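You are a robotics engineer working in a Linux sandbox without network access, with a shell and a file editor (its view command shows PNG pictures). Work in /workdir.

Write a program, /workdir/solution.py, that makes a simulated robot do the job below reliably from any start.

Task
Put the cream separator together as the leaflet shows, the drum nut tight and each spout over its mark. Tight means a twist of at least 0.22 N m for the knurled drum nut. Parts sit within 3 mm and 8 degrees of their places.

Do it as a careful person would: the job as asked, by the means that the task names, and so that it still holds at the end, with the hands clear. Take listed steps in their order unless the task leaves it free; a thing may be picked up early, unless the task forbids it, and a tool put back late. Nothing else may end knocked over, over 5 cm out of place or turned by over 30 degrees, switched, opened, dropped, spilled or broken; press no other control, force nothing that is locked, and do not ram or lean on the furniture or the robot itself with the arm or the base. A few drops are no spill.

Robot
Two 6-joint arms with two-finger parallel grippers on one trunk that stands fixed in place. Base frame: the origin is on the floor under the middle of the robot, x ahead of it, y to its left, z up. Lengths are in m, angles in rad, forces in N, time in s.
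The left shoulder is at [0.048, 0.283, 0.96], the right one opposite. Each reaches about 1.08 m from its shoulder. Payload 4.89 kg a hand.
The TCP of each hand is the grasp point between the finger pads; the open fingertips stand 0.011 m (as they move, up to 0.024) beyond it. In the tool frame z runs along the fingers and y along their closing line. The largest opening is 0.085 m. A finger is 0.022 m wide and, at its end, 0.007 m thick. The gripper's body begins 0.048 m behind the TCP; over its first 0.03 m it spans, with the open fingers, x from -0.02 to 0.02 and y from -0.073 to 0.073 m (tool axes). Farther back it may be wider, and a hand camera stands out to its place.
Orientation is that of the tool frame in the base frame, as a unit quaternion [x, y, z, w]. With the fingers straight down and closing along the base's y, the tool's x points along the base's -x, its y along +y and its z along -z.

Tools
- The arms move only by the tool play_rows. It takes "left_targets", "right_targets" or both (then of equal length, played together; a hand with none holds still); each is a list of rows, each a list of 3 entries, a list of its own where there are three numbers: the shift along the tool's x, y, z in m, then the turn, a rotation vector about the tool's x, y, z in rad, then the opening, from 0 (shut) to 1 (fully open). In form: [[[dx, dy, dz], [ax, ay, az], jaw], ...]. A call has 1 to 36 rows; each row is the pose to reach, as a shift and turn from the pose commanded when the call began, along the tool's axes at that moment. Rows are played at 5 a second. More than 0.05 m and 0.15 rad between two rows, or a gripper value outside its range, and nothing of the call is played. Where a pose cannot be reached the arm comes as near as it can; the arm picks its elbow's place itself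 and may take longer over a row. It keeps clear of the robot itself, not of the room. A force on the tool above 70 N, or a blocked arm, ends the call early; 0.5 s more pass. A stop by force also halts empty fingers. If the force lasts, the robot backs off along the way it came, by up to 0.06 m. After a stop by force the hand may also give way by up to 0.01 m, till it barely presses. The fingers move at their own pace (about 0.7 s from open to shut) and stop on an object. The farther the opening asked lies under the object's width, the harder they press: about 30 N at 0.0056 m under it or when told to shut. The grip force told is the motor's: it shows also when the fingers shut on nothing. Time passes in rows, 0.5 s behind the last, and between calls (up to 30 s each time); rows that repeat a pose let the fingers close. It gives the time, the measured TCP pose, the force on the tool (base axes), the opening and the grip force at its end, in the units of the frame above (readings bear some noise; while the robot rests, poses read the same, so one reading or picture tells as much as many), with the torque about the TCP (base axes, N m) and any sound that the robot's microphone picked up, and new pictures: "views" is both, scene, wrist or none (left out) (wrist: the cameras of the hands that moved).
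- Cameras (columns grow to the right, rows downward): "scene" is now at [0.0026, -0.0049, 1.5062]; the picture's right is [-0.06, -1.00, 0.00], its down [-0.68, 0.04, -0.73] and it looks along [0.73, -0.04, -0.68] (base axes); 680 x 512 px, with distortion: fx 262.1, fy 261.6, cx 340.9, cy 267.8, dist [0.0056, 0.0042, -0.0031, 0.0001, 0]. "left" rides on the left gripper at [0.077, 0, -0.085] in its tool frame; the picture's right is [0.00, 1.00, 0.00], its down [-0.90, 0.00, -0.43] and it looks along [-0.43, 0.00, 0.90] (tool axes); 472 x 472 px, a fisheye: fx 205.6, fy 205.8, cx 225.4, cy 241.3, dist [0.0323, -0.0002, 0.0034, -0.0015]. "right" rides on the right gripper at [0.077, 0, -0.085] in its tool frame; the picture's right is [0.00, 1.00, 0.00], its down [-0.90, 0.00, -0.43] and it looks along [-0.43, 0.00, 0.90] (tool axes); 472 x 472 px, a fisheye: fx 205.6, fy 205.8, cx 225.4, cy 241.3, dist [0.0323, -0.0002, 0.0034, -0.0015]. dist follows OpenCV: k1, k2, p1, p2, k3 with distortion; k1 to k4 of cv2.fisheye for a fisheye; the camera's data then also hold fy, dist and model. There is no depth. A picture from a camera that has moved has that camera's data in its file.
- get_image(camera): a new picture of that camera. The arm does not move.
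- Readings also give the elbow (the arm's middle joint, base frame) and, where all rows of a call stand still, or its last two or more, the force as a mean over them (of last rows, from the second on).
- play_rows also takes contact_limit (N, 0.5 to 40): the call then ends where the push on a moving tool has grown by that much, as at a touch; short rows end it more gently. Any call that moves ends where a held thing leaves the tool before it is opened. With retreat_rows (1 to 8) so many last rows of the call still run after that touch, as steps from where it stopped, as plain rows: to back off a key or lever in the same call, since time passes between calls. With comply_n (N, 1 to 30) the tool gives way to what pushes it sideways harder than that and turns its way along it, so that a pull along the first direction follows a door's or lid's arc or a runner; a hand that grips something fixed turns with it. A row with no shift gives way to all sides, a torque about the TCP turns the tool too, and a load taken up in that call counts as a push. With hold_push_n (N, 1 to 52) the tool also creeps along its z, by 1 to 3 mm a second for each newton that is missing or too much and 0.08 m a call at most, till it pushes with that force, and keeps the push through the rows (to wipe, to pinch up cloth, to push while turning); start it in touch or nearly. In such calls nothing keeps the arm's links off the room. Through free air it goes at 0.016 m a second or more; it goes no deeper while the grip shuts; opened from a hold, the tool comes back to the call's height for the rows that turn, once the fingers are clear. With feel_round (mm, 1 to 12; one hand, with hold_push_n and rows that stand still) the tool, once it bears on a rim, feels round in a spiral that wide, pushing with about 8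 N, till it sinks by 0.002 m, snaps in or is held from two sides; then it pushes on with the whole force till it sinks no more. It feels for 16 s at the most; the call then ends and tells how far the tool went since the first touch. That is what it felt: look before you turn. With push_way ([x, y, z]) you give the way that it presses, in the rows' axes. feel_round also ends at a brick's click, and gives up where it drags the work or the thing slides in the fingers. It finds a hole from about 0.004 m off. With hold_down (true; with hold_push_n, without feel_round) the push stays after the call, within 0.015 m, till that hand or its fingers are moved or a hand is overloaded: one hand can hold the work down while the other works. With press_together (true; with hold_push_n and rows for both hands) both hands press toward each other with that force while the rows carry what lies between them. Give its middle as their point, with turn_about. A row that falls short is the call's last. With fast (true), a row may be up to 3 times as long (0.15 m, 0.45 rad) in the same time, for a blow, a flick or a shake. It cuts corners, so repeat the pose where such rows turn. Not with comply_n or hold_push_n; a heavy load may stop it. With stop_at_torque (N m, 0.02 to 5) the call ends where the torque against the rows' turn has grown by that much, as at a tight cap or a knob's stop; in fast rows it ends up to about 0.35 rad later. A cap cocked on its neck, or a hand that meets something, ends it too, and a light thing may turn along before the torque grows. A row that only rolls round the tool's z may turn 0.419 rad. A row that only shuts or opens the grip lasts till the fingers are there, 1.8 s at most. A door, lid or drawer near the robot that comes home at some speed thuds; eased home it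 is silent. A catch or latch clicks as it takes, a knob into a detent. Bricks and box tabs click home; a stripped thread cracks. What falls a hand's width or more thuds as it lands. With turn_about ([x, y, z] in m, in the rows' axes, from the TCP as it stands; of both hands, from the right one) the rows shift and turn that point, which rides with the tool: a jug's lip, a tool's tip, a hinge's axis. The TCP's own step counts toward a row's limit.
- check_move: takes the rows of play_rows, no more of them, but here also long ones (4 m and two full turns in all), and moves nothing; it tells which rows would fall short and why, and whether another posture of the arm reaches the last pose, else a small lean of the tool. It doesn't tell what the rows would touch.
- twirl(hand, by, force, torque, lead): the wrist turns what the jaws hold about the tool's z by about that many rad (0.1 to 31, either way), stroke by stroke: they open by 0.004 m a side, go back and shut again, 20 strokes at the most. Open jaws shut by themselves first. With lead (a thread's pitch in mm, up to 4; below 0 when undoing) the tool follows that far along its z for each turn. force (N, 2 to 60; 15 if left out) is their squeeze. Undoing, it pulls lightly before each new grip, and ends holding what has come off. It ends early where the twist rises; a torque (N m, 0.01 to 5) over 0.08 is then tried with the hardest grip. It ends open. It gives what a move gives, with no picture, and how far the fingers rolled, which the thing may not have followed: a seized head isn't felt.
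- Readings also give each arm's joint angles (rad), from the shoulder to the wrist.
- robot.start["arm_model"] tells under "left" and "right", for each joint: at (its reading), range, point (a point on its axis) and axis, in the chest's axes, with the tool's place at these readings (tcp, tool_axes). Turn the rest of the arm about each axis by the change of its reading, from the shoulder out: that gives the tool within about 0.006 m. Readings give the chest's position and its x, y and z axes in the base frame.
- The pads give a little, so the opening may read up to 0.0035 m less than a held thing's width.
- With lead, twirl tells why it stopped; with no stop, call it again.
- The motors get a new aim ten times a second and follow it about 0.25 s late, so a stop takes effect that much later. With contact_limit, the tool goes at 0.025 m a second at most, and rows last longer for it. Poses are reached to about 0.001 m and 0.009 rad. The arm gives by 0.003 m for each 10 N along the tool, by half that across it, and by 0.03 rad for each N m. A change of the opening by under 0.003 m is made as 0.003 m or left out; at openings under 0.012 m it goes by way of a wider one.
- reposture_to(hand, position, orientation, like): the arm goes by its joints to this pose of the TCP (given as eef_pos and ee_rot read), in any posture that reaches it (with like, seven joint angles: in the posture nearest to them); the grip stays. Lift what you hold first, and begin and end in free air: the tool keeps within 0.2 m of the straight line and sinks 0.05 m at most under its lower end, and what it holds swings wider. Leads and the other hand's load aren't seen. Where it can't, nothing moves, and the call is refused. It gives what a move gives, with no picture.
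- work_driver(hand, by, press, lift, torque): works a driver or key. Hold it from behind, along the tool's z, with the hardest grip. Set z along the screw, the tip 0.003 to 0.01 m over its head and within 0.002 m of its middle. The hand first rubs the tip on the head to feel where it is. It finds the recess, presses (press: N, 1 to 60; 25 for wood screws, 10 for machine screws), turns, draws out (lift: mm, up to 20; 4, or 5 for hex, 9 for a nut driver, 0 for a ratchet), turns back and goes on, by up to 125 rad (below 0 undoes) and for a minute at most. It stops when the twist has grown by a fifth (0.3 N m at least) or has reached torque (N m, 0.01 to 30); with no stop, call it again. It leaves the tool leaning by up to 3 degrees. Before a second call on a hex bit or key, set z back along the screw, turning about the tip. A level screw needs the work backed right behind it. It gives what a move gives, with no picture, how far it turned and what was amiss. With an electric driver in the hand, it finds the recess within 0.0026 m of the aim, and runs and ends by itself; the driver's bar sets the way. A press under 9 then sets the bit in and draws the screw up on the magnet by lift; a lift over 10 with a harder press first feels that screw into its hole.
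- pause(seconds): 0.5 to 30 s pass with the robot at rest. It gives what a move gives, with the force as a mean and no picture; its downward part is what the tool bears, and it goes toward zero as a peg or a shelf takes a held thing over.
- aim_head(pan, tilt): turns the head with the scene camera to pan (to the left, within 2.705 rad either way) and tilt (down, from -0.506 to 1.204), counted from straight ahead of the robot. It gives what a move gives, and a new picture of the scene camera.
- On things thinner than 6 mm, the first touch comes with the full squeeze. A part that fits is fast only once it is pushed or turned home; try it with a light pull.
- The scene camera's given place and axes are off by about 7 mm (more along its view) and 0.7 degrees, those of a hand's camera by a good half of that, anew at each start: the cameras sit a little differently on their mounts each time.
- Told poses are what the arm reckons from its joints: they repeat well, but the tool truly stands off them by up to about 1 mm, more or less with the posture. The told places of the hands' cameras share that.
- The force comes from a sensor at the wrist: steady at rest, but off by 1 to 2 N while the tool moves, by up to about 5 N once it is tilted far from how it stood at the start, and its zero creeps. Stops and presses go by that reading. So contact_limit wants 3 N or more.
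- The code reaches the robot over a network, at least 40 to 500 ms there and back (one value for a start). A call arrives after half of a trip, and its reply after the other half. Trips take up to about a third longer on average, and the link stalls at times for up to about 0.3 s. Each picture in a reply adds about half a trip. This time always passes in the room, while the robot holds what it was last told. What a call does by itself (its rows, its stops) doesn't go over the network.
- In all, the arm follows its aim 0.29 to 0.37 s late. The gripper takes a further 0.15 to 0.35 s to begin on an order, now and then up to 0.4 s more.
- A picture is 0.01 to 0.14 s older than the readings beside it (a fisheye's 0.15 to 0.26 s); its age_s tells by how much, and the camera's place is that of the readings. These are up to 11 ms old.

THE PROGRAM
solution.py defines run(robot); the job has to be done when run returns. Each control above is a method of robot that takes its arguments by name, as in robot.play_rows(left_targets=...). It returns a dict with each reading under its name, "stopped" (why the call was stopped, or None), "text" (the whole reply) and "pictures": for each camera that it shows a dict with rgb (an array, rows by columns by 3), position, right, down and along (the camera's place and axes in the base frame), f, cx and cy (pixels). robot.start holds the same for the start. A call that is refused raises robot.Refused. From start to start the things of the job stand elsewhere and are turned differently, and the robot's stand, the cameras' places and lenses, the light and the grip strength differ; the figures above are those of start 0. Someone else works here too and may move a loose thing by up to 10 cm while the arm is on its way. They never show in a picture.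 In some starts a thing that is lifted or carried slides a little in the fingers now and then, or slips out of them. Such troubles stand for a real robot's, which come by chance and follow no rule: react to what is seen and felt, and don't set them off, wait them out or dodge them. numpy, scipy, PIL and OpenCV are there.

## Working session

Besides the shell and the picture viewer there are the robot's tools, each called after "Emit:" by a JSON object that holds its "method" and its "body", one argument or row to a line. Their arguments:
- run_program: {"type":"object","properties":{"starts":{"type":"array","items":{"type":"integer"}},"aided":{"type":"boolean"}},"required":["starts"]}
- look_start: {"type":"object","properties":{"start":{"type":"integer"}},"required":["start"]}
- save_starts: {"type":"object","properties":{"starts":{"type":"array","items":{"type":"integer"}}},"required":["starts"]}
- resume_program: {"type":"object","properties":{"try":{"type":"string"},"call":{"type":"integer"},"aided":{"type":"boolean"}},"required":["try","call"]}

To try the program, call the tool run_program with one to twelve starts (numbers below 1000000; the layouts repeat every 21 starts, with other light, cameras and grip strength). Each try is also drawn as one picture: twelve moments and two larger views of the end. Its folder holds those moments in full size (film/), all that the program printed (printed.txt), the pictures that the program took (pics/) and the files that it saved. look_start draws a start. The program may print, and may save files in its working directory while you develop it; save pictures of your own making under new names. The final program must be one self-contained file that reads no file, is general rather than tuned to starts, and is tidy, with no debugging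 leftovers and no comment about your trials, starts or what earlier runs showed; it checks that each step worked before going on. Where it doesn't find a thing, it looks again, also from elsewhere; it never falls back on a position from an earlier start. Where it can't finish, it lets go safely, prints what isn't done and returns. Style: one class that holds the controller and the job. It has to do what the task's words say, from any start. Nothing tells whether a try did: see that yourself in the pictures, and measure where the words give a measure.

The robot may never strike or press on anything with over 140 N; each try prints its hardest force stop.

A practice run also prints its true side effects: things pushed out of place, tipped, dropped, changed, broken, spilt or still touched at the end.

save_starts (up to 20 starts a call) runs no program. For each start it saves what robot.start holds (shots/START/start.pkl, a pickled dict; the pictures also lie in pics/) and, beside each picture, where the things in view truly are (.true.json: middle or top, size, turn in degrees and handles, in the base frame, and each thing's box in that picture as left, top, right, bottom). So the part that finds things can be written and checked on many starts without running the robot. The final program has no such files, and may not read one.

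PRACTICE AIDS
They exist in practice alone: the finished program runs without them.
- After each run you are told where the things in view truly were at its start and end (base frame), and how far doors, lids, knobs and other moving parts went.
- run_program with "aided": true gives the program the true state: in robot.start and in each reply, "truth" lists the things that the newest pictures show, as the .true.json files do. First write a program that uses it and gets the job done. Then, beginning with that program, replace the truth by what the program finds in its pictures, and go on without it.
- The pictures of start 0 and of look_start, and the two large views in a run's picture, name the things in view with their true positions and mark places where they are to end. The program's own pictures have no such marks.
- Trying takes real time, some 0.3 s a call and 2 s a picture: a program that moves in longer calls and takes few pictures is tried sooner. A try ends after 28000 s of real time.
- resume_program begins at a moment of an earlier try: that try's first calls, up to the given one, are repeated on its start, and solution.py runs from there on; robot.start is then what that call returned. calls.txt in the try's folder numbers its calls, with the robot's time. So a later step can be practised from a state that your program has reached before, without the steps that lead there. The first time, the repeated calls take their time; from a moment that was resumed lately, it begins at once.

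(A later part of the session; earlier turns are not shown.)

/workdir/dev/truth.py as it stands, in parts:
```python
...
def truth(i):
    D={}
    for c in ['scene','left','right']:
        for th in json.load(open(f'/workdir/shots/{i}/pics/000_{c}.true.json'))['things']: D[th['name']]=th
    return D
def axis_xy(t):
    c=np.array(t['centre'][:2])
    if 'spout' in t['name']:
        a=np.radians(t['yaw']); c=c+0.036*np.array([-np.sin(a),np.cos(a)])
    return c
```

```bash
cd /workdir; cat src/d_kin.py
```

```text
def arm_posture(hand, tools):
    """For tool poses: the reach to spare, the wrist's roll, the arm's heading and balls round it."""
    base = np.array([BASE_X, SIDE[hand] * BASE_Y, SHOULDER])
    along = tools[..., :3, 2]
    wrist = tools[..., :3, 3] - TOOL_LENGTH * along
    x, y, _ = np.moveaxis(wrist - base, -1, 0)
    heading = np.arctan2(y, x) + SIDE[hand] * np.arcsin(ARM_OFFSET / np.hypot(x, y))
    across = np.stack([-np.sin(heading), np.cos(heading), 0 * heading], -1)
    outward = unit(np.cross(along, across))
    bend = wrist - WRIST_OFFSET * outward
    forearm_end = bend + SIDE[hand] * ARM_OFFSET * across
    span = np.linalg.norm(forearm_end - base, axis=-1, keepdims=True)
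    ahead = (UPPER_ARM ** 2 - FOREARM ** 2 + span ** 2) / (2 * span)
    line = (forearm_end - base) / span
    elbow = (base + ahead * line
             + np.sqrt(np.maximum(UPPER_ARM ** 2 - ahead ** 2, 0)) * np.cross(line, across))
    roll = np.arctan2(-(outward * tools[..., :3, 1]).sum(-1), -(outward * tools[..., :3, 0]).sum(-1))
    balls = [wrist + 0.02 * outward, (wrist + bend) / 2, bend - 0.02 * outward,
             (bend + forearm_end) / 2]
    balls += [forearm_end + share * (elbow - forearm_end) for share in np.linspace(0, 1, 7)]
    return SimpleNamespace(slack=UPPER_ARM + FOREARM - span[..., 0], roll=roll, heading=heading,
                           line=line, balls=np.stack(balls, -2))


FINGER_ENDS = 8


def hand_balls(opening):
    """Balls (x, y, z, radius) that fill the hand; the fingers' ends come first."""
    half, tip = opening / 2, fingertip(opening)
    finger = [(0.007, half + 0.0035, tip - 0.004, 0.004), (-0.007, half + 0.0035, tip - 0.004, 0.004),
              (0, half + 0.005, tip - 0.016, 0.01), (0, half + 0.006, tip - 0.03, 0.011),
              (0, half + 0.015, tip - 0.05, 0.019), (0, half / 2 + 0.028, -0.055, 0.022),
              (0, 0.05 + opening / 10, -0.078, 0.02)]
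    fingers = [(x, side * y, z, radius) for x, y, z, radius in finger for side in (-1, 1)]
    body = [(0, 0, -z, 0.04) for z in (0.095, 0.125, 0.155, 0.185, 0.215, 0.245)]
    camera = [(0.083, 0, -0.1, 0.025), (0.055, 0, -0.115, 0.012), (-0.043, 0, -0.1, 0.023)]
    return np.array(fingers + body + camera)


def clearance(hand, tools, opening, things, load=None):
    """The gap that arm, hand and load leave to the table and the things (a tree of points)."""
    balls, links = hand_balls(opening), arm_posture(hand, tools).balls
    centres = np.concatenate([transform(tools, balls[:, :3]), links], -2)
    radii = np.r_[balls[:, 3], np.full(links.shape[-2], 0.048)]
    gaps = things.query(centres, distance_upper_bound=0.09)[0] - radii
    over_table = centres[..., 2] - radii - TABLE
    over_table[..., :FINGER_ENDS] += 0.04 * (over_table[..., :FINGER_ENDS] > 0.001)
    gap = np.minimum(gaps, over_table).min(-1)
    if load is not None:
        points = transform(tools, load)
        gap = np.minimum(gap, things.query(points, distance_upper_bound=0.04)[0].min(-1))
        gap = np.minimum(gap, points[..., 2].min(-1) - TABLE)
    return np.minimum(gap, 0.04)


def within_reach(hand, tools, slack=0.004):
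    """The poses, drawn in toward the arm's base as far as the arm's length demands."""
    for _ in range(6):
        posture = arm_posture(hand, tools)
        short = np.maximum(slack - posture.slack, 0)
        tools = shifted(tools, -short[..., None] * unit(posture.line * (1, 1, 0)))
    return tools


def between(hand, start, end, step, turn=0.12):
    """Tool poses that ease from start to end; the wrist rolls the way that its range allows."""
    ends = []
    for tool in (start, end):
        yaw, pitch, roll = Rotation.from_matrix((tool @ FLIP)[:3, :3]).as_euler("ZYX")
        spin = arm_posture(hand, tool)
        near = spin.heading + spin.roll
        ends.append(np.r_[tool[:3, 3], near + wrap(yaw - near), pitch, roll])
    change = ends[1] - ends[0]
    rows = max(np.linalg.norm(change[:3]) / step, np.linalg.norm(change[3:]) / turn)
    count = int(rows * 1.26) + 1
    time = np.arange(1, count + 1) / count
    shares = time - np.sin(2 * np.pi * time) / (8 * np.pi)
    return np.array([pose_of(values[:3], *values[3:]) @ FLIP
                     for values in ends[0] + shares[:, None] * change])


def parking_pose(hand):
    return tool_pose((0.5, SIDE[hand] * 0.55, 1.08))


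def backed(tools, distance):
    """Tool poses drawn back along the fingers."""
    return tools @ pose_of(-distance * UP)


def grips_on(model):
    """The ways to hold a part: the tool's pose in the part's frame, its lean and the width."""
    grips, body = [], cKDTree(model.cloud)
    for *sizes, radial, most in GRIPS[model.name]:
        width, height, floor, offset = np.array(sizes) * MM
        if radial:
            places = [(angle, angle + side * np.pi / 2)
                      for angle in np.radians(np.arange(45, 316, 15)) for side in (-1, 1)]
        else:
            places = [(0, yaw) for yaw in np.radians(np.arange(0, 360, 180 if offset else 15))]
        balls, approach = hand_balls(width + SPARE_OPENING), model.height - height + 0.04
        for lean in np.radians(np.arange(-most, most + 1, 8)):
            level = max(height, floor + 0.011 * abs(np.sin(lean)) + 0.006 * np.cos(lean))
            for angle, yaw in places:
                point = (offset * np.cos(angle), offset * np.sin(angle), level)
                tool = backed(tool_pose(point, yaw, lean), fingertip(width) - 0.006)
                way = np.array([backed(tool, distance) for distance in (0, 0.01, 0.025)])
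                gaps = body.query(transform(way, balls[:, :3]))[0] - balls[:, 3]
                if gaps[:, FINGER_ENDS:].min() > 0.002 and gaps.min() > -0.001:
                    grips.append(SimpleNamespace(tool=tool, lean=lean, width=width, radial=radial,
                                                 opening=width + SPARE_OPENING, approach=approach))
    return grips


def merit(hand, tools, opening, things):
    """How well the arm can stand at each tool pose: up to about 1, and below 0 where it cannot."""
    posture = arm_posture(hand, tools)
    least = np.minimum((posture.slack - 0.0005) / 0.02, (2.95 - np.abs(posture.roll)) / 0.3)
    usable = least > 0
    least[usable] = np.minimum(
        least[usable], (clearance(hand, tools[usable], opening, things) - 0.002) / 0.015)
    return np.where(least > 0, np.minimum(least, 1) + 0.1 - 0.03 * np.abs(posture.roll), -1)


def taking_merit(hand, tools, grip, things):
    """The merit of gripping at the tool poses, coming in along the fingers and lifting."""
    ways = [backed(tools, share * grip.approach) for share in (0.3, 0.6, 1)]
    ways = [within_reach(hand, way, 0.02) for way in ways + [shifted(tools, 0.025 * UP)]]
    return merit(hand, np.array(ways + [tools, shifted(tools, 0.01 * UP)]), grip.opening, things).min(0)


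def putting_merit(hand, tools, grip, things, drop):
    """The merit of coming straight down to the tool poses, and of drawing back from them."""
    ways = [shifted(tools, share * drop * UP) for share in (0, 0.3, 0.6, 1)]
    ways.append(within_reach(hand, backed(tools, grip.approach), 0.02))
    return merit(hand, np.array(ways), grip.opening, things).min(0)
```

```bash
cd /workdir; sed -n 1,270p src/e_class.py
```

```text
class SeparatorAssembler:
    """Drives the two arms, keeps track of the parts and does the job."""

    def __init__(self, robot):
        self.robot = robot
        self.reading = robot.start
        self.models = {name: build_model(name) for name in OUTLINES}
        self.grips = {name: grips_on(self.models[name]) for name in STEPS}
        self.aim = {hand: self.tool(hand) for hand in HANDS}
        self.opening = dict.fromkeys(HANDS, FULL_OPENING)
        self.mount = dict.fromkeys(HANDS, CAMERA_MOUNT)
        self.table_colour = {}
        self.housing = {}
        self.marks = {}
        self.leaflet = np.empty((0, 3))
        self.free_area = None
        self.poses = {}
        self.seated = []
        self.load = None
        self.random = np.random.default_rng(0)

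    # Moving

    def tool(self, hand):
        pose = pose_of(self.reading[hand + "_eef_pos"])
        pose[:3, :3] = Rotation.from_quat(self.reading[hand + "_ee_rot"]).as_matrix()
        return pose

    def width(self, hand):
        return self.reading[hand + "_gripper_width"]

    def play(self, hand, tools, **options):
        """Plays tool poses as rows. Returns why that was stopped, or None."""
        tools = list(tools)
        while tools:
            changes = np.array([change_between(self.aim[hand], tool) for tool in tools[:36]])
            count = np.r_[np.linalg.norm(changes[:, 3:], axis=1) < 2.9, False].argmin()
            jaw = self.opening[hand] / FULL_OPENING
            rows = [[change[:3].tolist(), change[3:].tolist(), jaw] for change in changes[:count]]
            self.reading = self.robot.play_rows(**{hand + "_targets": rows}, **options)
            stopped = self.reading["stopped"]
            self.aim[hand] = self.tool(hand) if stopped or "hold_push_n" in options else tools[count - 1]
            if self.load and self.load.hand == hand and self.width(hand) < self.load.grip.width / 2:
                name, self.load = self.load.name, None
                raise StepFailed(f"the {name} slipped out of the fingers")
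            if stopped:
                return stopped
            tools = tools[count:]
        return None

    def move(self, hand, goal, step=0.03, **options):
        return self.play(hand, [*between(hand, self.aim[hand], goal, step), goal], **options)

    def settle(self, hand, goal):
        """Goes the last bit to a pose in free air, as exactly as the arm can."""
        for _ in range(3):
            self.move(hand, goal, 0.015)
            error = change_between(goal, self.tool(hand))
            if np.linalg.norm(error[:3]) < 0.6 * MM and np.linalg.norm(error[3:]) < 0.006:
                return
            self.aim[hand] = goal @ nudge(0.8 * error)

    def set_opening(self, hand, opening):
        self.opening[hand] = opening
        self.play(hand, [self.aim[hand]] * 3)

    def obstacles(self, *left_out):
        clouds = [transform(pose, self.models[name].cloud)
                  for name, pose in self.poses.items() if name not in left_out]
        return cKDTree(np.vstack(clouds + [self.leaflet]))

    def detours(self, start, goal):
        """Corners for paths from start to goal: straight, over the top, then ever more roundabout."""
        yield []
        top = max(start[2, 3], goal[2, 3])
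        for height in top + np.arange(0, 0.2, 0.03):
            yield [shifted(end, (height - end[2, 3]) * UP) for end in (start, goal)]
        for _ in range(60):
            height = top + self.random.uniform(0, 0.15)
            first, last = (shifted(end, self.random.uniform((-0.1, -0.1, 0), (0.1, 0.1, 0.04))
                                   * self.random.integers(2)) for end in (start, goal))
            yield [first, *(shifted(end, (height - end[2, 3]) * UP) for end in (first, last)), last]

    def travel(self, hand, goal):
        """Goes to a pose in free air by a path that keeps clear of the things."""
        start, goal, things = self.aim[hand], within_reach(hand, goal, 0.001), self.obstacles()
        load, opening = None, max(self.opening[hand], self.width(hand))
        if self.load and self.load.hand == hand:
            load = transform(self.load.pose, some(self.models[self.load.name].cloud, 400))
        start_gap, goal_gap = clearance(hand, np.array([start, goal]), opening, things, load)
        best_lack, best = np.inf, None
        for corners in self.detours(start, goal):
            corners = [start, *(within_reach(hand, corner, 0.01) for corner in corners), goal]
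            legs = [between(hand, *leg, 0.035) for leg in zip(corners, corners[1:])
                    if not np.allclose(*leg)]
            path = within_reach(hand, np.concatenate(legs + [[goal]]), 0.001)
            wanted = [gap + 0.3 * np.linalg.norm(path[:, :3, 3] - end[:3, 3], axis=1)
                      for gap, end in ((start_gap, start), (goal_gap, goal))]
            wanted = np.clip(np.minimum(*wanted), 0.006, 0.03)
            lack = (1 - clearance(hand, path, opening, things, load) / wanted).max()
            if lack < best_lack:
                best_lack, best = lack, path
            if lack < 0.25:
                break
        stopped = self.play(hand, best, **({"contact_limit": 8} if best_lack > 0.6 else {}))
        if stopped:
            raise StepFailed(f"the {hand} hand was stopped on its way")
        self.aim[hand] = goal @ nudge(0.7 * change_between(goal, self.tool(hand)))

    def park(self, hand):
        if np.linalg.norm(change_between(self.aim[hand], parking_pose(hand))) > 0.02:
            self.travel(hand, parking_pose(hand))

    def take_turn(self, hand):
        """Makes room for one hand by parking the other."""
        self.park(HANDS[1 - HANDS.index(hand)])

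    # Seeing

    def look(self, hand):
        picture = self.robot.get_image(camera=hand)["pictures"][hand]
        left, _, right = np.linalg.svd(np.column_stack(
            [picture[key] for key in ("right", "down", "along")]))
        tool = self.tool(hand)
        tool[:3, :3] = left @ right @ CAMERA_MOUNT[:3, :3].T
        view = make_view(picture, tool, self.mount[hand], self.width(hand), self.table_colour.get(hand))
        self.table_colour.setdefault(hand, view.table)
        return view

    def look_from(self, hand, tool):
        self.travel(hand, tool)
        self.play(hand, [self.aim[hand]])
        return self.look(hand)

    def overview(self):
        """Finds the leaflet and, roughly, the housing with the head's camera."""
        model = self.models["housing"]
        for hand in HANDS:
            self.move(hand, parking_pose(hand))
        for pan, tilt in ((0, 0.72), (0.15, 0.85), (-0.15, 0.6)):
            view = make_view(self.robot.aim_head(pan=pan, tilt=tilt)["pictures"]["scene"])
            pose, score = search([view], model, table_spots(), model.rests[:1])
            if score > 0.25:
                self.poses["housing"], self.leaflet = pose, find_leaflet(view)
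                return
        raise StepFailed("the housing is not to be seen")

    def calibrate(self, hand):
        """Measures the housing, a spout's mark and the camera's mount with one hand."""
        side, model, housing = SIDE[hand], self.models["housing"], self.poses["housing"]
        spout = "milk spout" if hand == "left" else "cream spout"
        above = housing[:3, 3] + (-0.02, side * 0.03, 0.16)
        views = [self.look_from(hand, tool_pose(above, side * yaw)) for yaw in (1.5, 0, -1.9)]
        housing, _ = best_pose(views, model, poses_round(housing, 0.04, 0.004))
        views.append(self.look_from(hand, side_view(housing, -side * 0.87)))
        mount, housing = fit_mount(views, self.mount[hand], model, housing)
        if support(views, model, housing) < 0.3:
            raise StepFailed("the housing could not be measured")
        self.mount[hand], self.housing[hand], self.poses["housing"] = mount, housing, housing
        for yaw in (-0.4, -1.3, 0.2, None):
            self.marks[spout], score = find_mark(views, housing, spout)
            if score > 0.7:
                return
            if yaw is None:
                raise StepFailed(f"the mark for the {spout} is not to be seen")
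            views.append(self.look_from(hand, side_view(housing, side * yaw)))

    def survey(self, hand, x=0.83):
        """Pictures of one hand's side of the table."""
        self.take_turn(hand)
        self.opening[hand] = FULL_OPENING
        height = max(1.03, self.stack_top() + 0.08)
        middle = self.poses["housing"][1, 3] / 2
        return [self.look_from(hand, tool_pose((x, middle + SIDE[hand] * y, height), 0, 0.15))
                for y in (0.15, 0.45)]

    def free_spots(self, spots, name):
        """Those of the spots where the part would not stand in another thing."""
        for other, pose in self.poses.items():
            if other != name:
                apart = 0.8 * (self.models[other].radius + self.models[name].radius)
                spots = spots[np.hypot(*(spots - pose[:3, 3])[:, :2].T) > apart]
        return spots

    def find(self, views, name, near=None, any_way=False):
        """The best pose for a loose part in the pictures, and the evidence for it."""
        model, spots = self.models[name], self.free_spots(table_spots(), name)
        if near is not None:
            spots = spots[np.hypot(*(spots - near[:3, 3])[:, :2].T) < 0.16]
        found = search(views, model, spots, model.rests[:1])
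        if any_way or found[1] < CLEAR:
            found = max(found, search(views, model, spots, model.rests[1:]), key=lambda entry: entry[1])
        return found

    def find_parts(self, views, names):
        """Notes where the named things are on the table, the clearest ones first."""
        found = {name: self.find(views, name) for name in names}
        while found:
            name = max(found, key=lambda key: found[key][1])
            pose, score = found.pop(name)
            if score < LIKELY:
                break
            if len(self.free_spots(pose[None, :3, 3], name)):
                self.poses[name] = pose
            else:
                found[name] = self.find(views, name)

    def find_again(self, name, near):
        """Looks for a lost part: where it was last, then all over the table from several places."""
        if near is not None:
            hand = "left" if near[1, 3] > self.poses["housing"][1, 3] else "right"
            self.take_turn(hand)
            self.opening[hand] = FULL_OPENING
            height = max(0.98, self.stack_top() + 0.06)
            views = [self.look_from(hand, tool_pose((near[0, 3] + x, near[1, 3] + y, height)))
                     for x, y in ((-0.04, -0.05), (0.04, 0.05))]
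            pose, score = self.find(views, name, near, any_way=True)
            if score > LIKELY:
                self.poses[name] = pose
                return
        for x in (0.83, 0.68, 0.95):
            views = self.survey("left", x) + self.survey("right", x)
            pose, score = self.find(views, name, any_way=True)
            if score > LIKELY:
                self.poses[name] = pose
                return
        raise StepFailed(f"the {name} is not to be seen")

    def follow_parts(self, view):
        """Follows loose things near the camera that have been moved."""
        for name, pose in self.poses.items():
            model = self.models[name]
            if name == "housing" or name in self.seated or edge_evidence(view, model, pose)[1] < 0.5:
                continue
            if best_pose([view], model, poses_round(pose, 0.002, MM))[1] < 0.2:
                spots = self.free_spots(poses_round(pose_of((*pose[:2, 3], 0)), 0.12, 0.004)[:, :3, 3], name)
                found, score = search([view], model, spots, model.rests[:1])
                if score > CLEAR:
                    self.poses[name] = found

    def measure_load(self):
        """Notes whether and how the held part has slid in the fingers."""
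        load = self.load
        view, model = self.look(load.hand), self.models[load.name]
        pose, pads = view.tool @ load.pose, view.tool @ pose_of(0.012 * UP)
        spread = (0.003, 0.0007, 0.003, 0.007, 0.05, 0.007)
        before = edge_evidence(view, model, pose)[0]
        fitted, score = fit_pose(view, model, pose, pads, spread)
        if max(score, before) < 0.8 * load.score:
            slides = np.array([nudge([x, 0, z, 0, pitch, 0]) for x in np.arange(-5, 6) * 1.5 * MM
                               for z in np.arange(-3, 9) * 1.5 * MM for pitch in np.arange(-8, 9) * 0.04])
            poses = pads @ slides @ np.linalg.inv(pads) @ pose
            scores = np.concatenate([edge_evidence(blurred(view), model, batch)[0]
                                     for batch in np.array_split(poses, 8)])
            fits = [fit_pose(view, model, poses[index], pads, spread) for index in np.argsort(-scores)[:8]]
            fitted, score = max(fits + [(fitted, score + 0.03)], key=lambda fit: fit[1])
        if score > 1.1 * before + 0.01:
            load.pose = np.linalg.inv(view.tool) @ fitted
        self.dbg = (before, score, np.linalg.inv(view.tool) @ fitted)
        return max(score, before)

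    # Planning

    def stack_top(self):
        return max(self.poses[name][2, 3] + self.models[name].height
                   for name in ["housing"] + self.seated)

    def seats(self, name, hand):
```

```bash
cd /workdir; sed -n 271,520p src/e_class.py
```

```text
        """The poses in which a part counts as seated: a spout over its mark, others turned any way."""
        seat = self.housing[hand] @ pose_of(STEPS[name] * MM * UP)
        return turned(seat, [self.marks[name]] if name in self.marks else np.radians(np.arange(0, 360, 10)))

    def drop(self, name):
        """How far above its seat a part has to come in to pass over what is there."""
        return self.stack_top() + 0.012 - TABLE - STEPS[name] * MM

    def seating_merits(self, name, hand, things):
        """For each grip, how well the hand can seat the part when it holds it so."""
        merits, by_lean = [], {}
        for grip in self.grips[name]:
            if name in self.marks:
                usable, by_lean = not grip.radial and grip.tool[0, 0] < 0, {}
            else:
                usable = grip.lean == 0 or name != "drum nut"
            if usable and grip.lean not in by_lean:
                by_lean[grip.lean] = putting_merit(hand, self.seats(name, hand) @ grip.tool, grip,
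                                                   things, self.drop(name)).max()
            merits.append(by_lean[grip.lean] if usable else -1)
        return np.array(merits)

    def choices(self, name, pose, seating, things):
        """The ways to take a part at a pose, best first; direct ones can seat it without a regrip."""
        choices = []
        for hand in HANDS:
            for grip, seatable in zip(self.grips[name], seating[hand]):
                tool = pose @ grip.tool
                if abs(tool[2, 1]) > 0.1 or tool[2, 2] > -0.3 or arm_posture(hand, tool).slack < 0:
                    continue
                taking = taking_merit(hand, tool, grip, things)
                value = (min(taking, seatable) + 0.3 * (taking + seatable) if seatable > 0 else taking - 4)
                value -= 0.8 * np.arccos(min(-tool[2, 2], 1)) + 0.5 * grip.radial
                value -= 2 * max(0, -SIDE[hand] * pose[1, 3])
                if taking > 0:
                    choices.append(SimpleNamespace(hand=hand, grip=grip, direct=seatable > 0, value=value))
        return sorted(choices, key=lambda choice: -choice.value)

    def stopover(self, name, hand, grip, held, near):
        """A free pose on the table where the part, held so, can be put down to be gripped anew."""
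        model, things = self.models[name], self.obstacles(name)
        seating = {each: self.seating_merits(name, each, things) for each in HANDS}
        spots = table_spots(0.02)
        spots = spots[((spots[:, :2] > self.free_area[0]) & (spots[:, :2] < self.free_area[1])).all(1)]
        room = things.query(spots + (TABLE + 0.01) * UP)[0] - max(model.radius, model.height / 2)
        cost = np.hypot(*(spots - near[:3, 3])[:, :2].T) + 4 * np.maximum(0.06 - room, 0)
        cost += 4 * np.maximum(0.03 - arm_posture(hand, shifted(tool_pose(0.8 * UP), spots)).slack, 0)
        rest = model.rests[1 if name == "tank tap" else 0]
        for spot in spots[np.argsort(cost)[:60:3]]:
            poses = shifted(turned(rest, np.radians(np.arange(0, 360, 15)), (0, 0, 0)), spot)
            gaps = things.query(transform(poses, some(model.cloud, 300)))[0].min(1)
            merits = putting_merit(hand, poses @ np.linalg.inv(held), grip, things, 0.03)
            merits = np.minimum(merits, (gaps - 0.015) / 0.02)
            for index in np.argsort(-merits)[:12 if name in self.marks or name == "tank tap" else 1]:
                if merits[index] > 0.2:
                    choices = self.choices(name, poses[index], seating, things)
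                    if choices and choices[0].direct and choices[0].value > 0.3:
                        return poses[index]
        return None

    def plan(self, name):
        """The best way to take a part: to seat it directly, or else to set it down more handily."""
        things, pose = self.obstacles(name), self.poses[name]
        seating = {hand: self.seating_merits(name, hand, things) for hand in HANDS}
        tried = set()
        for choice in self.choices(name, pose, seating, things):
            kind = (choice.hand, choice.grip.lean, choice.grip.radial)
            if choice.direct:
                return choice
            if kind not in tried and len(tried) < 12:
                tried.add(kind)
                held = np.linalg.inv(choice.grip.tool)
                if self.stopover(name, choice.hand, choice.grip, held, pose) is not None:
                    return choice
        raise StepFailed(f"there is no way to take hold of the {name}")

    # Handling

    def sight(self, view, name):
        """Measures a loose part anew in a close picture; returns how far it is from where it was."""
        model, before = self.models[name], self.poses[name]
        pose = refine([view], model, best_pose([view], model, poses_round(before, 0.004, MM))[0])
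        self.dbg = (evidence(view, model, pose), edge_evidence(view, model, pose)[0])
        if evidence(view, model, pose) < 0.12 or edge_evidence(view, model, pose)[0] < 0.35:
            raise StepFailed(f"the {name} is not where it was")
        self.poses[name] = pose
        return np.linalg.norm(pose[:3, 3] - before[:3, 3])

    def pick(self, name):
        """Takes a part up from the table. Returns whether that grip will do to seat it."""
        for _ in range(4):
            choice, known = self.plan(name), dict(self.poses)
            hand, grip = choice.hand, choice.grip
            self.take_turn(hand)
            self.opening[hand] = grip.opening
            view = self.look_from(hand, backed(self.poses[name] @ grip.tool, grip.approach))
            self.follow_parts(view)
            self.sight(view, name)
            if all(np.allclose(known[other][:3, 3], self.poses[other][:3, 3], atol=0.006) for other in known):
                break
        else:
            raise StepFailed(f"the {name} does not stay in its place")
        goal = self.poses[name] @ grip.tool
        self.settle(hand, within_reach(hand, backed(goal, grip.approach - 0.015), 0.001))
        if self.sight(self.look(hand), name) > 0.002:
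            raise StepFailed(f"the {name} has moved")
        if self.move(hand, goal, 0.005, contact_limit=6):
            raise StepFailed(f"the fingers met something on their way to the {name}")
        self.set_opening(hand, 0)
        if abs(self.width(hand) - grip.width) > 0.004:
            raise StepFailed(f"the {name} is not between the fingers")
        view, model = self.look(hand), self.models[name]
        pose = refine([view], model, self.poses.pop(name))
        self.load = SimpleNamespace(hand=hand, name=name, grip=grip, pose=np.linalg.inv(view.tool) @ pose,
                                    score=edge_evidence(view, model, pose)[0])
        self.move(hand, within_reach(hand, shifted(self.aim[hand], 0.025 * UP), 0.001), 0.01)
        self.measure_load()
        return choice.direct

    def lower(self, target, drop):
        """Brings the load down onto a pose till it touches; returns how far above that it ends."""
        load = self.load
        for _ in range(3):
            held = load.pose
            self.settle(load.hand, shifted(target, drop * UP) @ np.linalg.inv(held))
            self.measure_load()
            if load.pose is held:
                break
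        goal = target @ np.linalg.inv(load.pose)
        self.move(load.hand, shifted(goal, -0.005 * UP), 0.0025, contact_limit=6)
        return self.tool(load.hand)[2, 3] - goal[2, 3]

    def release(self):
        """Lets go of the load where it is and draws the hand back."""
        load, self.load = self.load, None
        self.poses[load.name] = self.tool(load.hand) @ load.pose
        self.set_opening(load.hand, load.grip.opening)
        self.move(load.hand, within_reach(load.hand, backed(self.aim[load.hand], load.grip.approach)), 0.012)

    def set_down(self):
        """Puts the load down on a free spot of the table."""
        load = self.load
        target = self.stopover(load.name, load.hand, load.grip, load.pose, self.tool(load.hand))
        if target is None:
            raise StepFailed(f"there is no room to set the {load.name} down")
        self.travel(load.hand, shifted(target, 0.025 * UP) @ np.linalg.inv(load.pose))
        self.lower(target, 0.015)
        self.release()
        self.poses[load.name] = target

    def seat(self):
        """Brings the load to its seat and lets go of it there."""
        load = self.load
        hand, name, drop = load.hand, load.name, self.drop(load.name)
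        seats = self.seats(name, hand)
        merits = putting_merit(hand, seats @ np.linalg.inv(load.pose), load.grip, self.obstacles(), drop)
        seat = seats[merits.argmax()]
        self.travel(hand, shifted(seat, drop * UP) @ np.linalg.inv(load.pose))
        self.measure_load()
        for offset in SEAT_TRIES:
            short = self.lower(shifted(seat, np.array(offset) * MM), drop - 0.006)
            if name == "drum bottom" and 0.0025 < short < 0.018:
                short = self.turn_onto_spindle(seat)
            if name == "drum nut":
                short -= (NUT_START - STEPS[name]) * MM
            if short < 0.0025:
                break
            self.move(hand, shifted(self.aim[hand], max(drop - short - 0.012, 0.004) * UP), 0.008)
            self.measure_load()
        else:
            raise StepFailed(f"the {name} does not go down to its seat")
        if name == "drum nut":
            self.tighten()
        self.release()
        self.poses[name] = seat
        self.seated.append(name)
        self.look(hand)

    def turn_onto_spindle(self, seat):
        """Turns the drum bottom under a light push till its socket drops over the hexagon."""
        hand, start = self.load.hand, self.aim[self.load.hand]
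        things, yaws = self.obstacles(), np.arange(1, 31) * 0.04
        ways = [turned(start, sign * yaws, seat[:3, 3]) for sign in (1, -1)]
        way = max(ways, key=lambda tools: merit(hand, tools, self.load.grip.opening, things).min())
        self.play(hand, way, hold_push_n=6, stop_at_torque=0.12, push_way=(-start[2, :3]).tolist())
        self.move(hand, shifted(self.aim[hand], -0.02 * UP), 0.0025, contact_limit=8)
        return (self.tool(hand) @ self.load.pose)[2, 3] - seat[2, 3]

    def tighten(self):
        """Starts the nut on its thread and screws it down till the twist is reached."""
        hand = self.load.hand
        start = self.aim[hand]
        self.play(hand, [start @ pose_of(yaw=0.1 * row) for row in range(1, 21)], hold_push_n=6)
        for _ in range(4):
            self.reading = self.robot.twirl(hand=hand, by=20, force=20, torque=NUT_TWIST, lead=NUT_PITCH)
            self.aim[hand], self.opening[hand] = self.tool(hand), self.width(hand)
            if self.reading["stopped"]:
                return

    def recover(self, hand):
        """After a failed step: sets down what is held, or frees the fingers."""
        if self.load:
            self.move(hand, within_reach(hand, shifted(self.aim[hand], 0.02 * UP)), 0.008)
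            self.set_down()
        else:
            self.set_opening(hand, min(self.width(hand) + SPARE_OPENING, FULL_OPENING))
            self.move(hand, within_reach(hand, backed(self.aim[hand], 0.05)), 0.01)

    # The job

    def install(self, name):
        near = None
        for _ in range(8):
            try:
                if name not in self.poses:
                    self.find_again(name, near)
                if not self.pick(name):
                    self.set_down()
                    continue
                self.seat()
                return
            except StepFailed as failure:
                print(f"Trying again: {failure}.")
                hand = min(HANDS, key=lambda each: abs(self.aim[each][1, 3] - parking_pose(each)[1, 3]) < 0.02
                           and abs(self.aim[each][0, 3] - parking_pose(each)[0, 3]) < 0.02)
                near = self.poses.get(name, self.tool(hand))
                self.recover(hand)
                self.poses.pop(name, None)
        raise StepFailed(f"the {name} could not be seated")

    def assemble(self):
        self.overview()
        views = []
        for hand in HANDS:
            self.take_turn(hand)
            self.calibrate(hand)
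            views += self.survey(hand)
        self.find_parts(views, [name for name in OUTLINES if name != "housing"])
        places = np.array([pose[:2, 3] for pose in self.poses.values()])
        self.free_area = places.min(0), places.max(0)
        for name in STEPS:
            self.install(name)
        for hand in HANDS:
            self.park(hand)


def run(robot):
    SeparatorAssembler(robot).assemble()
```

```bash
cd /workdir; cat dev/debug.py dev/plan_all.py dev/lg.py dev/truth.py dev/sheet.py; ls runs/009_start1 runs/006_start4 shots/4 shots/4/pics start0/pics
```

```text
# ---- development wrapper ----
import pickle, time, traceback
np.set_printoptions(precision=1, suppress=True, linewidth=220)


def true_pose(t):
    """Only for upright things."""
    c = np.array(t['centre'][:2])
    if 'spout' in t['name']:
        a = np.radians(t['yaw']); c = c + 0.036 * np.array([-np.sin(a), np.cos(a)])
    return pose_of([*c, t['foot_top_z'][0]], np.radians(t['yaw'] - 90))


class Spy:
    def __init__(s, robot):
        s._r = robot; s.start = robot.start; s.Refused = robot.Refused; s.n = 0; s.truth = {}; s.last = None; s.t = 0
    def __getattr__(s, k):
        f = getattr(s._r, k)
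        def call(**kw):
            rep = f(**kw); s.n += 1; s.last = rep; s.t = rep.get('time', s.t)
            for t in (rep.get('truth') or []) if rep.get('pictures') else []:
                s.truth[t['name'].replace('knurled ', '')] = t
            if rep.get('stopped') or k in ('twirl',) or 'sound' in rep.get('text', '').lower() or 'heard' in rep.get('text', '').lower():
                print(f'   #{s.n} {k} ', [l[:170] for l in rep['text'].split('\n') if not l.startswith(('left', 'right', 'chest', 'head', 'time', 'stops so')) and 'as much as was asked' not in l])
            return rep
        return call


class Debug(SeparatorAssembler):
    def __init__(s, robot):
        super().__init__(Spy(robot)); s.log = []
    def say(s, *a):
        print(f'#{s.robot.n} t={s.robot.t:.0f}', *a, flush=True)
    def look(s, hand):
        v = super().look(hand)
        s.log.append(dict(n=s.robot.n, hand=hand, pic=s.robot.last['pictures'][hand], tool=v.tool, mount=s.mount[hand], width=s.width(hand),
                          truth=s.robot.last.get('truth'), poses=dict(s.poses), load=dict(vars(s.load)) if s.load else None, housing=dict(s.housing),
                          why=traceback.extract_stack()[-2].name + '<' + traceback.extract_stack()[-3].name))
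        return v
    def tr(s, name):
        t = s.robot.truth.get(name)
        if not t: return ''
        H = s.poses['housing'][:3, 3]
        return f"true {(true_pose(t)[:3, 3] - H) * 1000} tilt {t['tilt']} yaw {t['yaw'] - 90}"
    def rel(s, pose):
        return f"{(pose[:3, 3] - s.poses['housing'][:3, 3]) * 1000} tilt {np.degrees(tilt_of(pose)):.1f} yaw {np.degrees(yaw_of(pose)):.0f}"
    def calibrate(s, hand):
        super().calibrate(hand)
        s.say('cal', hand, change_between(CAMERA_MOUNT, s.mount[hand]) * 1000, s.housing[hand][:3, 3] * 1000, {k: round(np.degrees(v), 1) for k, v in s.marks.items()})
    def measure_load(s, *a, **k):
        before = s.load.pose
        r = super().measure_load(*a, **k)
        s.log[-1]['after'] = s.load.pose
        s.say('  load', s.load.name, f'{s.load.score:.2f} {s.dbg[0]:.2f} {s.dbg[1]:.2f}', 'kept' if before is s.load.pose else 'SLID', 'fit', s.rel(s.log[-1]['tool'] @ s.dbg[2])[:-8], 'at', s.rel(s.tool(s.load.hand) @ s.load.pose), s.tr(s.load.name))
        return r
    def plan(s, name, *a, **k):
        t = time.time(); p = super().plan(name, *a, **k)
        if p: s.say('plan', name, p.hand, f'value {p.value:.2f} lean {np.degrees(np.pi - tilt_of(p.tool)):.0f}', s.rel(s.poses[name]), s.tr(name), f'{time.time() - t:.1f}s')
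        return p
    def move(s, hand, goal, *a, **k):
        r = super().move(hand, goal, *a, **k)
        if 'contact_limit' in k or 'hold_push_n' in k:
            s.say('  guarded', bool(r), 'off goal', (s.tool(hand)[:3, 3] - goal[:3, 3]) * 1000, 'F', np.array(s.reading[hand + '_contact_force']))
        return r
    def set_opening(s, hand, o):
        r = super().set_opening(hand, o)
        s.say('  jaw', f'{o * 1000:.0f} -> {s.width(hand) * 1000:.1f}', 'grip', s.reading[hand + '_grasp_force'], 'F', np.array(s.reading[hand + '_contact_force']))
        return r
    def put(s, *a, **k):
        name = s.load.name
        r = super().put(*a, **k)
        s.say('PUT', name, s.tr(name))
        return r


def run(robot):
    job = Debug(robot)
    try:
        job.assemble()
    except Exception:
        print(traceback.format_exc()[-500:])
    finally:
        pickle.dump(job.log, open('log.pkl', 'wb'))
exec(open('dev/lg.py').read()); exec(open('src/e_class.py').read())
from truth import truth, axis_xy
HY={}
class Fake: pass
r=Fake(); r.start=pickle.load(open('shots/0/start.pkl','rb'))
t=time.time(); J=SeparatorAssembler(r); print('init',time.time()-t,{n:(len(g),round(np.degrees(min(x.lean for x in g))),round(np.degrees(max(x.lean for x in g)))) for n,g in J.grips.items()})
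def setup(i):
    st=pickle.load(open(f'shots/{i}/start.pkl','rb')); v=make_view(st['pictures']['scene'])
    D={n.replace('knurled ',''):t for n,t in truth(i).items()}
    h,_=search([v],M['housing'],table_spots(),M['housing'].rests[:1]); H=pose_of([*(np.round(h[:2,3]/0.05)*0.05),TABLE])
    J.poses={'housing':H}; J.housing={'left':H,'right':H}; J.marks={'milk spout':np.radians(130),'cream spout':np.radians(230)}; J.seated=[]
    J.leaflet=np.mgrid[0:1,-0.33:0.17:0.01,0:0.31:0.01].reshape(3,-1).T+H[:3,3]+[0.22,0,0]
    for n,t in D.items():
        if t['tilt']==0: J.poses[n]=pose_of([*axis_xy(t),TABLE],np.radians(t['yaw']-90))
        else: J.poses[n]=shifted(turned(M[n].rests[1],[np.radians(float(os.environ.get('YAW',40)))],(0,0,0))[0],[*t['centre'][:2],0])
    pl=np.array([p[:2,3] for p in J.poses.values()]); J.free_area=pl.min(0),pl.max(0)
    return H
if __name__=='__main__':
  for i in map(int,sys.argv[1:]):
    H=setup(i); t=time.time(); line=f'{i} H{H[:2,3]}'
    for n in STEPS:
        if n in J.poses:
          for k in range(2):
            try: c=J.plan(n)
            except StepFailed as e: line+=f' !!{n}'; break
            line+=f" {n.split()[0][:2]+n.split()[-1][:3]}:{c.hand[0]}{np.degrees(c.grip.lean):.0f}{'R' if c.grip.radial else ''}/{c.value:.1f}"
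            if c.direct: break
            J.poses[n]=J.stopover(n,c.hand,c.grip,np.linalg.inv(c.grip.tool),J.poses[n]); line+='>>'
        else: line+=f' ?{n}'
        J.poses[n]=J.seats(n,'left')[0]; J.seated.append(n)
    print(line,round(time.time()-t),flush=True)
import sys,pickle,time,os; sys.path.insert(0,'/workdir/dev')
exec(''.join(open(f'/workdir/src/{f}.py').read() for f in ('a_head','b_colours','b_job','c_funcs','d_kin')))
from sheet import sheet
np.set_printoptions(precision=2,suppress=True,linewidth=200)
class Lazy(dict):
    def __missing__(s,k): s[k]=build_model(k); return s[k]
M=Lazy()
def load(run): return pickle.load(open(f'/workdir/runs/{run}/log.pkl','rb'))
def V(e): return make_view(e['pic'],e['tool'],e['mount'],e['width'])
def tp(e,name):
    for t in e['truth'] or []:
        if t['name'].endswith(name):
            c=np.array(t['centre'][:2])
            if 'spout' in name:
                a=np.radians(t['yaw']); c=c+0.036*np.array([-np.sin(a),np.cos(a)])
            return pose_of([*c,t['foot_top_z'][0]],np.radians(t['yaw']-90))
def crop(view,items,centre,half=70,k=3,label='',dots=True):
    c=np.round(project(view,centre[None])[0][0]).astype(int)
    A=np.array([[k,0,-(c[0]-half)*k+(k-1)/2],[0,k,-(c[1]-half)*k+(k-1)/2]],float)
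    im=cv2.warpAffine(np.clip(view.rgb,0,255).astype(np.uint8),A,(int(2*half*k),int(2*half*k)),flags=cv2.INTER_CUBIC)
    for j,(m,pose) in enumerate(items):
        px,d,own,seen=visible_edges(view,m,pose)
        for q in px[seen]@A[:,:2].T+A[:,2]: cv2.circle(im,(int(q[0]*16),int(q[1]*16)),18,[(255,0,255),(0,255,0),(255,255,0)][j%3],-1,cv2.LINE_AA,4)
    cv2.putText(im,label,(4,14),0,0.5,(255,255,255),1,cv2.LINE_AA)
    return im
import json, numpy as np
def truth(i):
    D={}
    for c in ['scene','left','right']:
        for th in json.load(open(f'/workdir/shots/{i}/pics/000_{c}.true.json'))['things']: D[th['name']]=th
    return D
def axis_xy(t):
    c=np.array(t['centre'][:2])
    if 'spout' in t['name']:
        a=np.radians(t['yaw']); c=c+0.036*np.array([-np.sin(a),np.cos(a)])
    return c
import sys,pickle,cv2,numpy as np
def sheet(ims,path,cols=3,scale=1.0):
    h=max(i.shape[0] for i in ims); w=max(i.shape[1] for i in ims)
    rows=(len(ims)+cols-1)//cols
    W=np.zeros((rows*h,cols*w,3),np.uint8)
    for k,i in enumerate(ims): W[(k//cols)*h:(k//cols)*h+i.shape[0],(k%cols)*w:(k%cols)*w+i.shape[1]]=i
    if scale!=1: W=cv2.resize(W,None,fx=scale,fy=scale,interpolation=cv2.INTER_CUBIC if scale>1 else cv2.INTER_AREA)
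    cv2.imwrite(path,W[:,:,::-1])
runs/006_start4:
calls.txt
film.png
printed.txt
shots.pkl
solution.py

runs/009_start1:
calls.txt
film.png
printed.txt
solution.py

shots/4:
pics
start.pkl

shots/4/pics:
000_left.json
000_left.png
000_left.true.json
000_right.json
000_right.png
000_right.true.json
000_scene.json
000_scene.png
000_scene.true.json

start0/pics:
000_left.json
000_left.png
000_right.json
000_right.png
000_scene.json
000_scene.png
```

View /workdir/runs/009_start1/film.png

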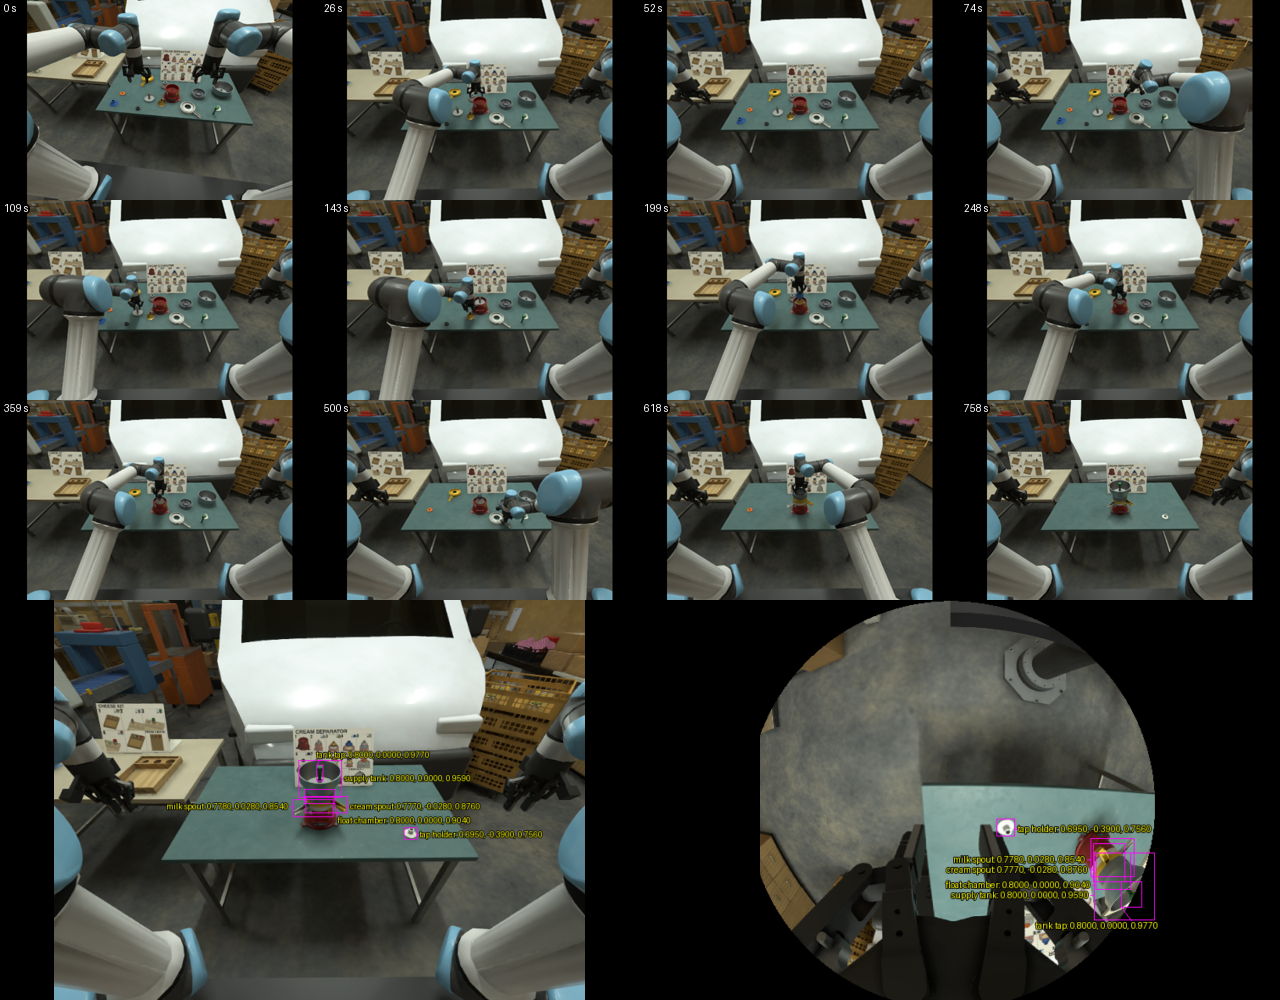

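```bash
cd /workdir; ls pics | head; for i in $(seq 0 19); do python - <<EOF
import sys; sys.path.insert(0,'dev')
from truth import *
D=truth($i)
print($i,' '.join(f"{n.replace('knurled ','').split()[0][:2]+n.split()[-1][:3]}({axis_xy(t)[0]:.2f},{axis_xy(t)[1]:.2f}{'L' if t['tilt'] else ''})" for n,t in D.items()))
EOF
done
```

```text
a.png
all_scene.png
b0.png
b1.png
b2.png
z0.png
0 drbot(0.93,0.13) dista(0.76,0.31) pacon(0.65,0.38) drhoo(0.73,0.17) mispo(0.67,-0.20) crspo(1.00,0.36) flcha(0.85,-0.20) miflo(0.81,0.42) sutan(0.96,-0.47) tatap(0.73,-0.51) drnut(0.80,0.53) tahol(0.69,-0.39)
1 drbot(0.75,0.20) dista(0.70,0.08) pacon(0.66,0.50) drhoo(0.94,0.07) mispo(0.67,-0.14) crspo(1.05,0.27) flcha(0.85,-0.24) miflo(0.79,0.46) sutan(0.90,-0.46) tatap(0.63,-0.34) drnut(0.62,0.28)
2 drbot(0.66,0.00) dista(0.74,0.19) pacon(0.77,0.33) drhoo(0.94,0.02) mispo(0.65,-0.18) crspo(0.96,0.32) flcha(0.86,-0.14) miflo(0.63,0.41) sutan(0.93,-0.37) tatap(0.75,-0.54) drnut(0.83,0.50) tahol(0.69,-0.39)
3 drbot(0.84,0.14) dista(0.97,0.09) pacon(0.70,0.41) drhoo(0.65,-0.01) mispo(0.75,-0.25) crspo(1.06,0.36) flcha(0.93,-0.18) miflo(0.87,0.52) sutan(0.86,-0.47) tatap(0.95,-0.31) drnut(0.86,0.32) tahol(0.69,-0.39)
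4 drbot(0.95,-0.06) dista(0.80,0.16) pacon(0.65,0.33) drhoo(0.64,-0.06) mispo(0.72,-0.27) crspo(0.99,0.11) flcha(0.95,-0.29) miflo(0.75,0.06) sutan(0.86,-0.57) tatap(0.97,-0.40) drnut(0.85,0.34) tahol(0.69,-0.49)
5 drbot(0.64,0.18) dista(0.64,0.46) pacon(0.74,0.56) drhoo(0.94,0.14) mispo(0.71,-0.16) crspo(0.95,0.44) flcha(0.94,-0.04) miflo(0.73,0.42) sutan(0.93,-0.42) tatap(0.85,-0.23) drnut(0.74,0.20) tahol(0.69,-0.34)
6 drbot(0.66,0.19) dista(0.66,-0.03) pacon(0.67,0.40) drhoo(0.78,0.13) mispo(0.70,-0.18) crspo(0.93,0.24) flcha(0.86,-0.29) miflo(0.98,0.09) sutan(0.87,-0.53) tatap(0.61,-0.36L) drnut(1.06,0.15) tahol(0.66,-0.40)
7 drbot(0.81,0.17) dista(0.68,0.16) pacon(0.68,0.43) drhoo(0.65,0.03) mispo(0.67,-0.22) crspo(0.96,0.14) flcha(0.91,-0.16) miflo(0.87,0.47) sutan(0.89,-0.47) tatap(0.70,-0.48) drnut(0.62,0.30) tahol(0.69,-0.39)
8 drbot(0.96,0.11) dista(0.66,0.29) pacon(0.74,0.45) drhoo(0.84,0.25) mispo(0.67,-0.11) crspo(0.99,0.29) flcha(0.89,-0.12) miflo(0.93,0.46) sutan(0.86,-0.35) tatap(0.69,-0.41) drnut(0.70,0.17) tahol(0.69,-0.34)
9 drbot(0.71,0.20) dista(0.85,0.23) pacon(0.83,0.52) drhoo(0.86,0.12) mispo(0.69,-0.07) crspo(1.07,0.28) flcha(0.71,-0.26) miflo(0.84,0.33) sutan(0.96,-0.34) tatap(0.81,-0.42) drnut(0.76,0.35)
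10 drbot(0.67,0.08) dista(0.85,0.22) pacon(0.75,0.44) drhoo(0.94,0.10) mispo(0.72,-0.19) crspo(0.95,0.40) flcha(0.90,-0.16) miflo(0.73,0.33) sutan(0.98,-0.36) tatap(0.79,-0.41) drnut(0.64,0.37) tahol(0.69,-0.34)
11 drbot(0.63,0.13) dista(0.68,0.27) pacon(0.90,0.36) drhoo(0.83,0.20) mispo(0.68,-0.21) crspo(1.04,0.21) flcha(0.87,-0.17) miflo(0.72,0.48) sutan(0.88,-0.41) tatap(0.74,-0.51) drnut(0.82,0.33) tahol(0.69,-0.39)
12 drbot(0.70,0.15) dista(0.73,0.34) pacon(0.64,0.30) drhoo(0.64,0.01) mispo(0.69,-0.20) crspo(0.95,0.19) flcha(0.93,-0.16) miflo(0.72,0.48) sutan(0.91,-0.37) tatap(0.82,-0.19) drnut(0.64,0.40) tahol(0.69,-0.39)
13 drbot(0.67,-0.06) dista(0.64,0.32) pacon(0.70,0.11) drhoo(0.83,0.14) mispo(0.67,-0.27) crspo(1.08,0.16) flcha(0.94,-0.31) miflo(0.87,0.38) sutan(0.92,-0.57) tatap(0.78,-0.36) drnut(0.84,0.23) tahol(0.69,-0.49)
14 drbot(0.67,0.15) dista(0.88,0.38) pacon(0.70,0.40) drhoo(0.90,0.11) mispo(0.70,-0.14) crspo(1.02,0.27) flcha(0.92,-0.16) miflo(0.80,0.20) sutan(0.87,-0.47) tatap(0.82,-0.30) drnut(0.88,0.53) tahol(0.69,-0.39)
15 drbot(0.65,0.24) dista(0.69,0.43) pacon(0.82,0.46) drhoo(0.66,0.08) mispo(0.74,-0.12) crspo(0.99,0.42) flcha(0.93,-0.09) miflo(0.94,0.18) sutan(0.85,-0.34) tatap(0.78,-0.01) drnut(0.82,0.33) tahol(0.69,-0.29)
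16 drbot(0.64,0.11) dista(0.92,0.19) pacon(0.77,0.40) drhoo(0.76,0.21) mispo(0.67,-0.11) crspo(1.02,0.42) flcha(0.91,-0.09) miflo(0.88,0.42) sutan(0.88,-0.42) tatap(0.82,-0.20) drnut(0.68,0.38) tahol(0.69,-0.34)
17 drbot(0.64,0.06) dista(0.65,0.27) pacon(0.65,0.39) drhoo(0.81,0.17) mispo(0.75,-0.24) crspo(1.05,0.26) flcha(0.92,-0.12) miflo(0.75,0.40) sutan(0.97,-0.43) tatap(0.80,-0.42) drnut(0.92,0.42) tahol(0.69,-0.39)
18 drbot(0.78,0.16) dista(0.87,0.32) pacon(0.76,0.28) drhoo(1.01,0.28) mispo(0.74,-0.32) crspo(1.05,0.13) flcha(0.91,-0.28) miflo(0.66,0.38) sutan(0.92,-0.51) tatap(0.76,-0.46) drnut(0.67,0.01) tahol(0.69,-0.44)
19 drbot(0.70,0.27) dista(0.81,0.59) pacon(0.69,0.63) drhoo(0.89,0.20) mispo(0.67,-0.03) crspo(0.94,0.35) flcha(0.86,-0.09) miflo(0.60,0.33) sutan(0.88,-0.32) tatap(0.72,-0.21) drnut(0.68,0.39) tahol(0.69,-0.29)
```

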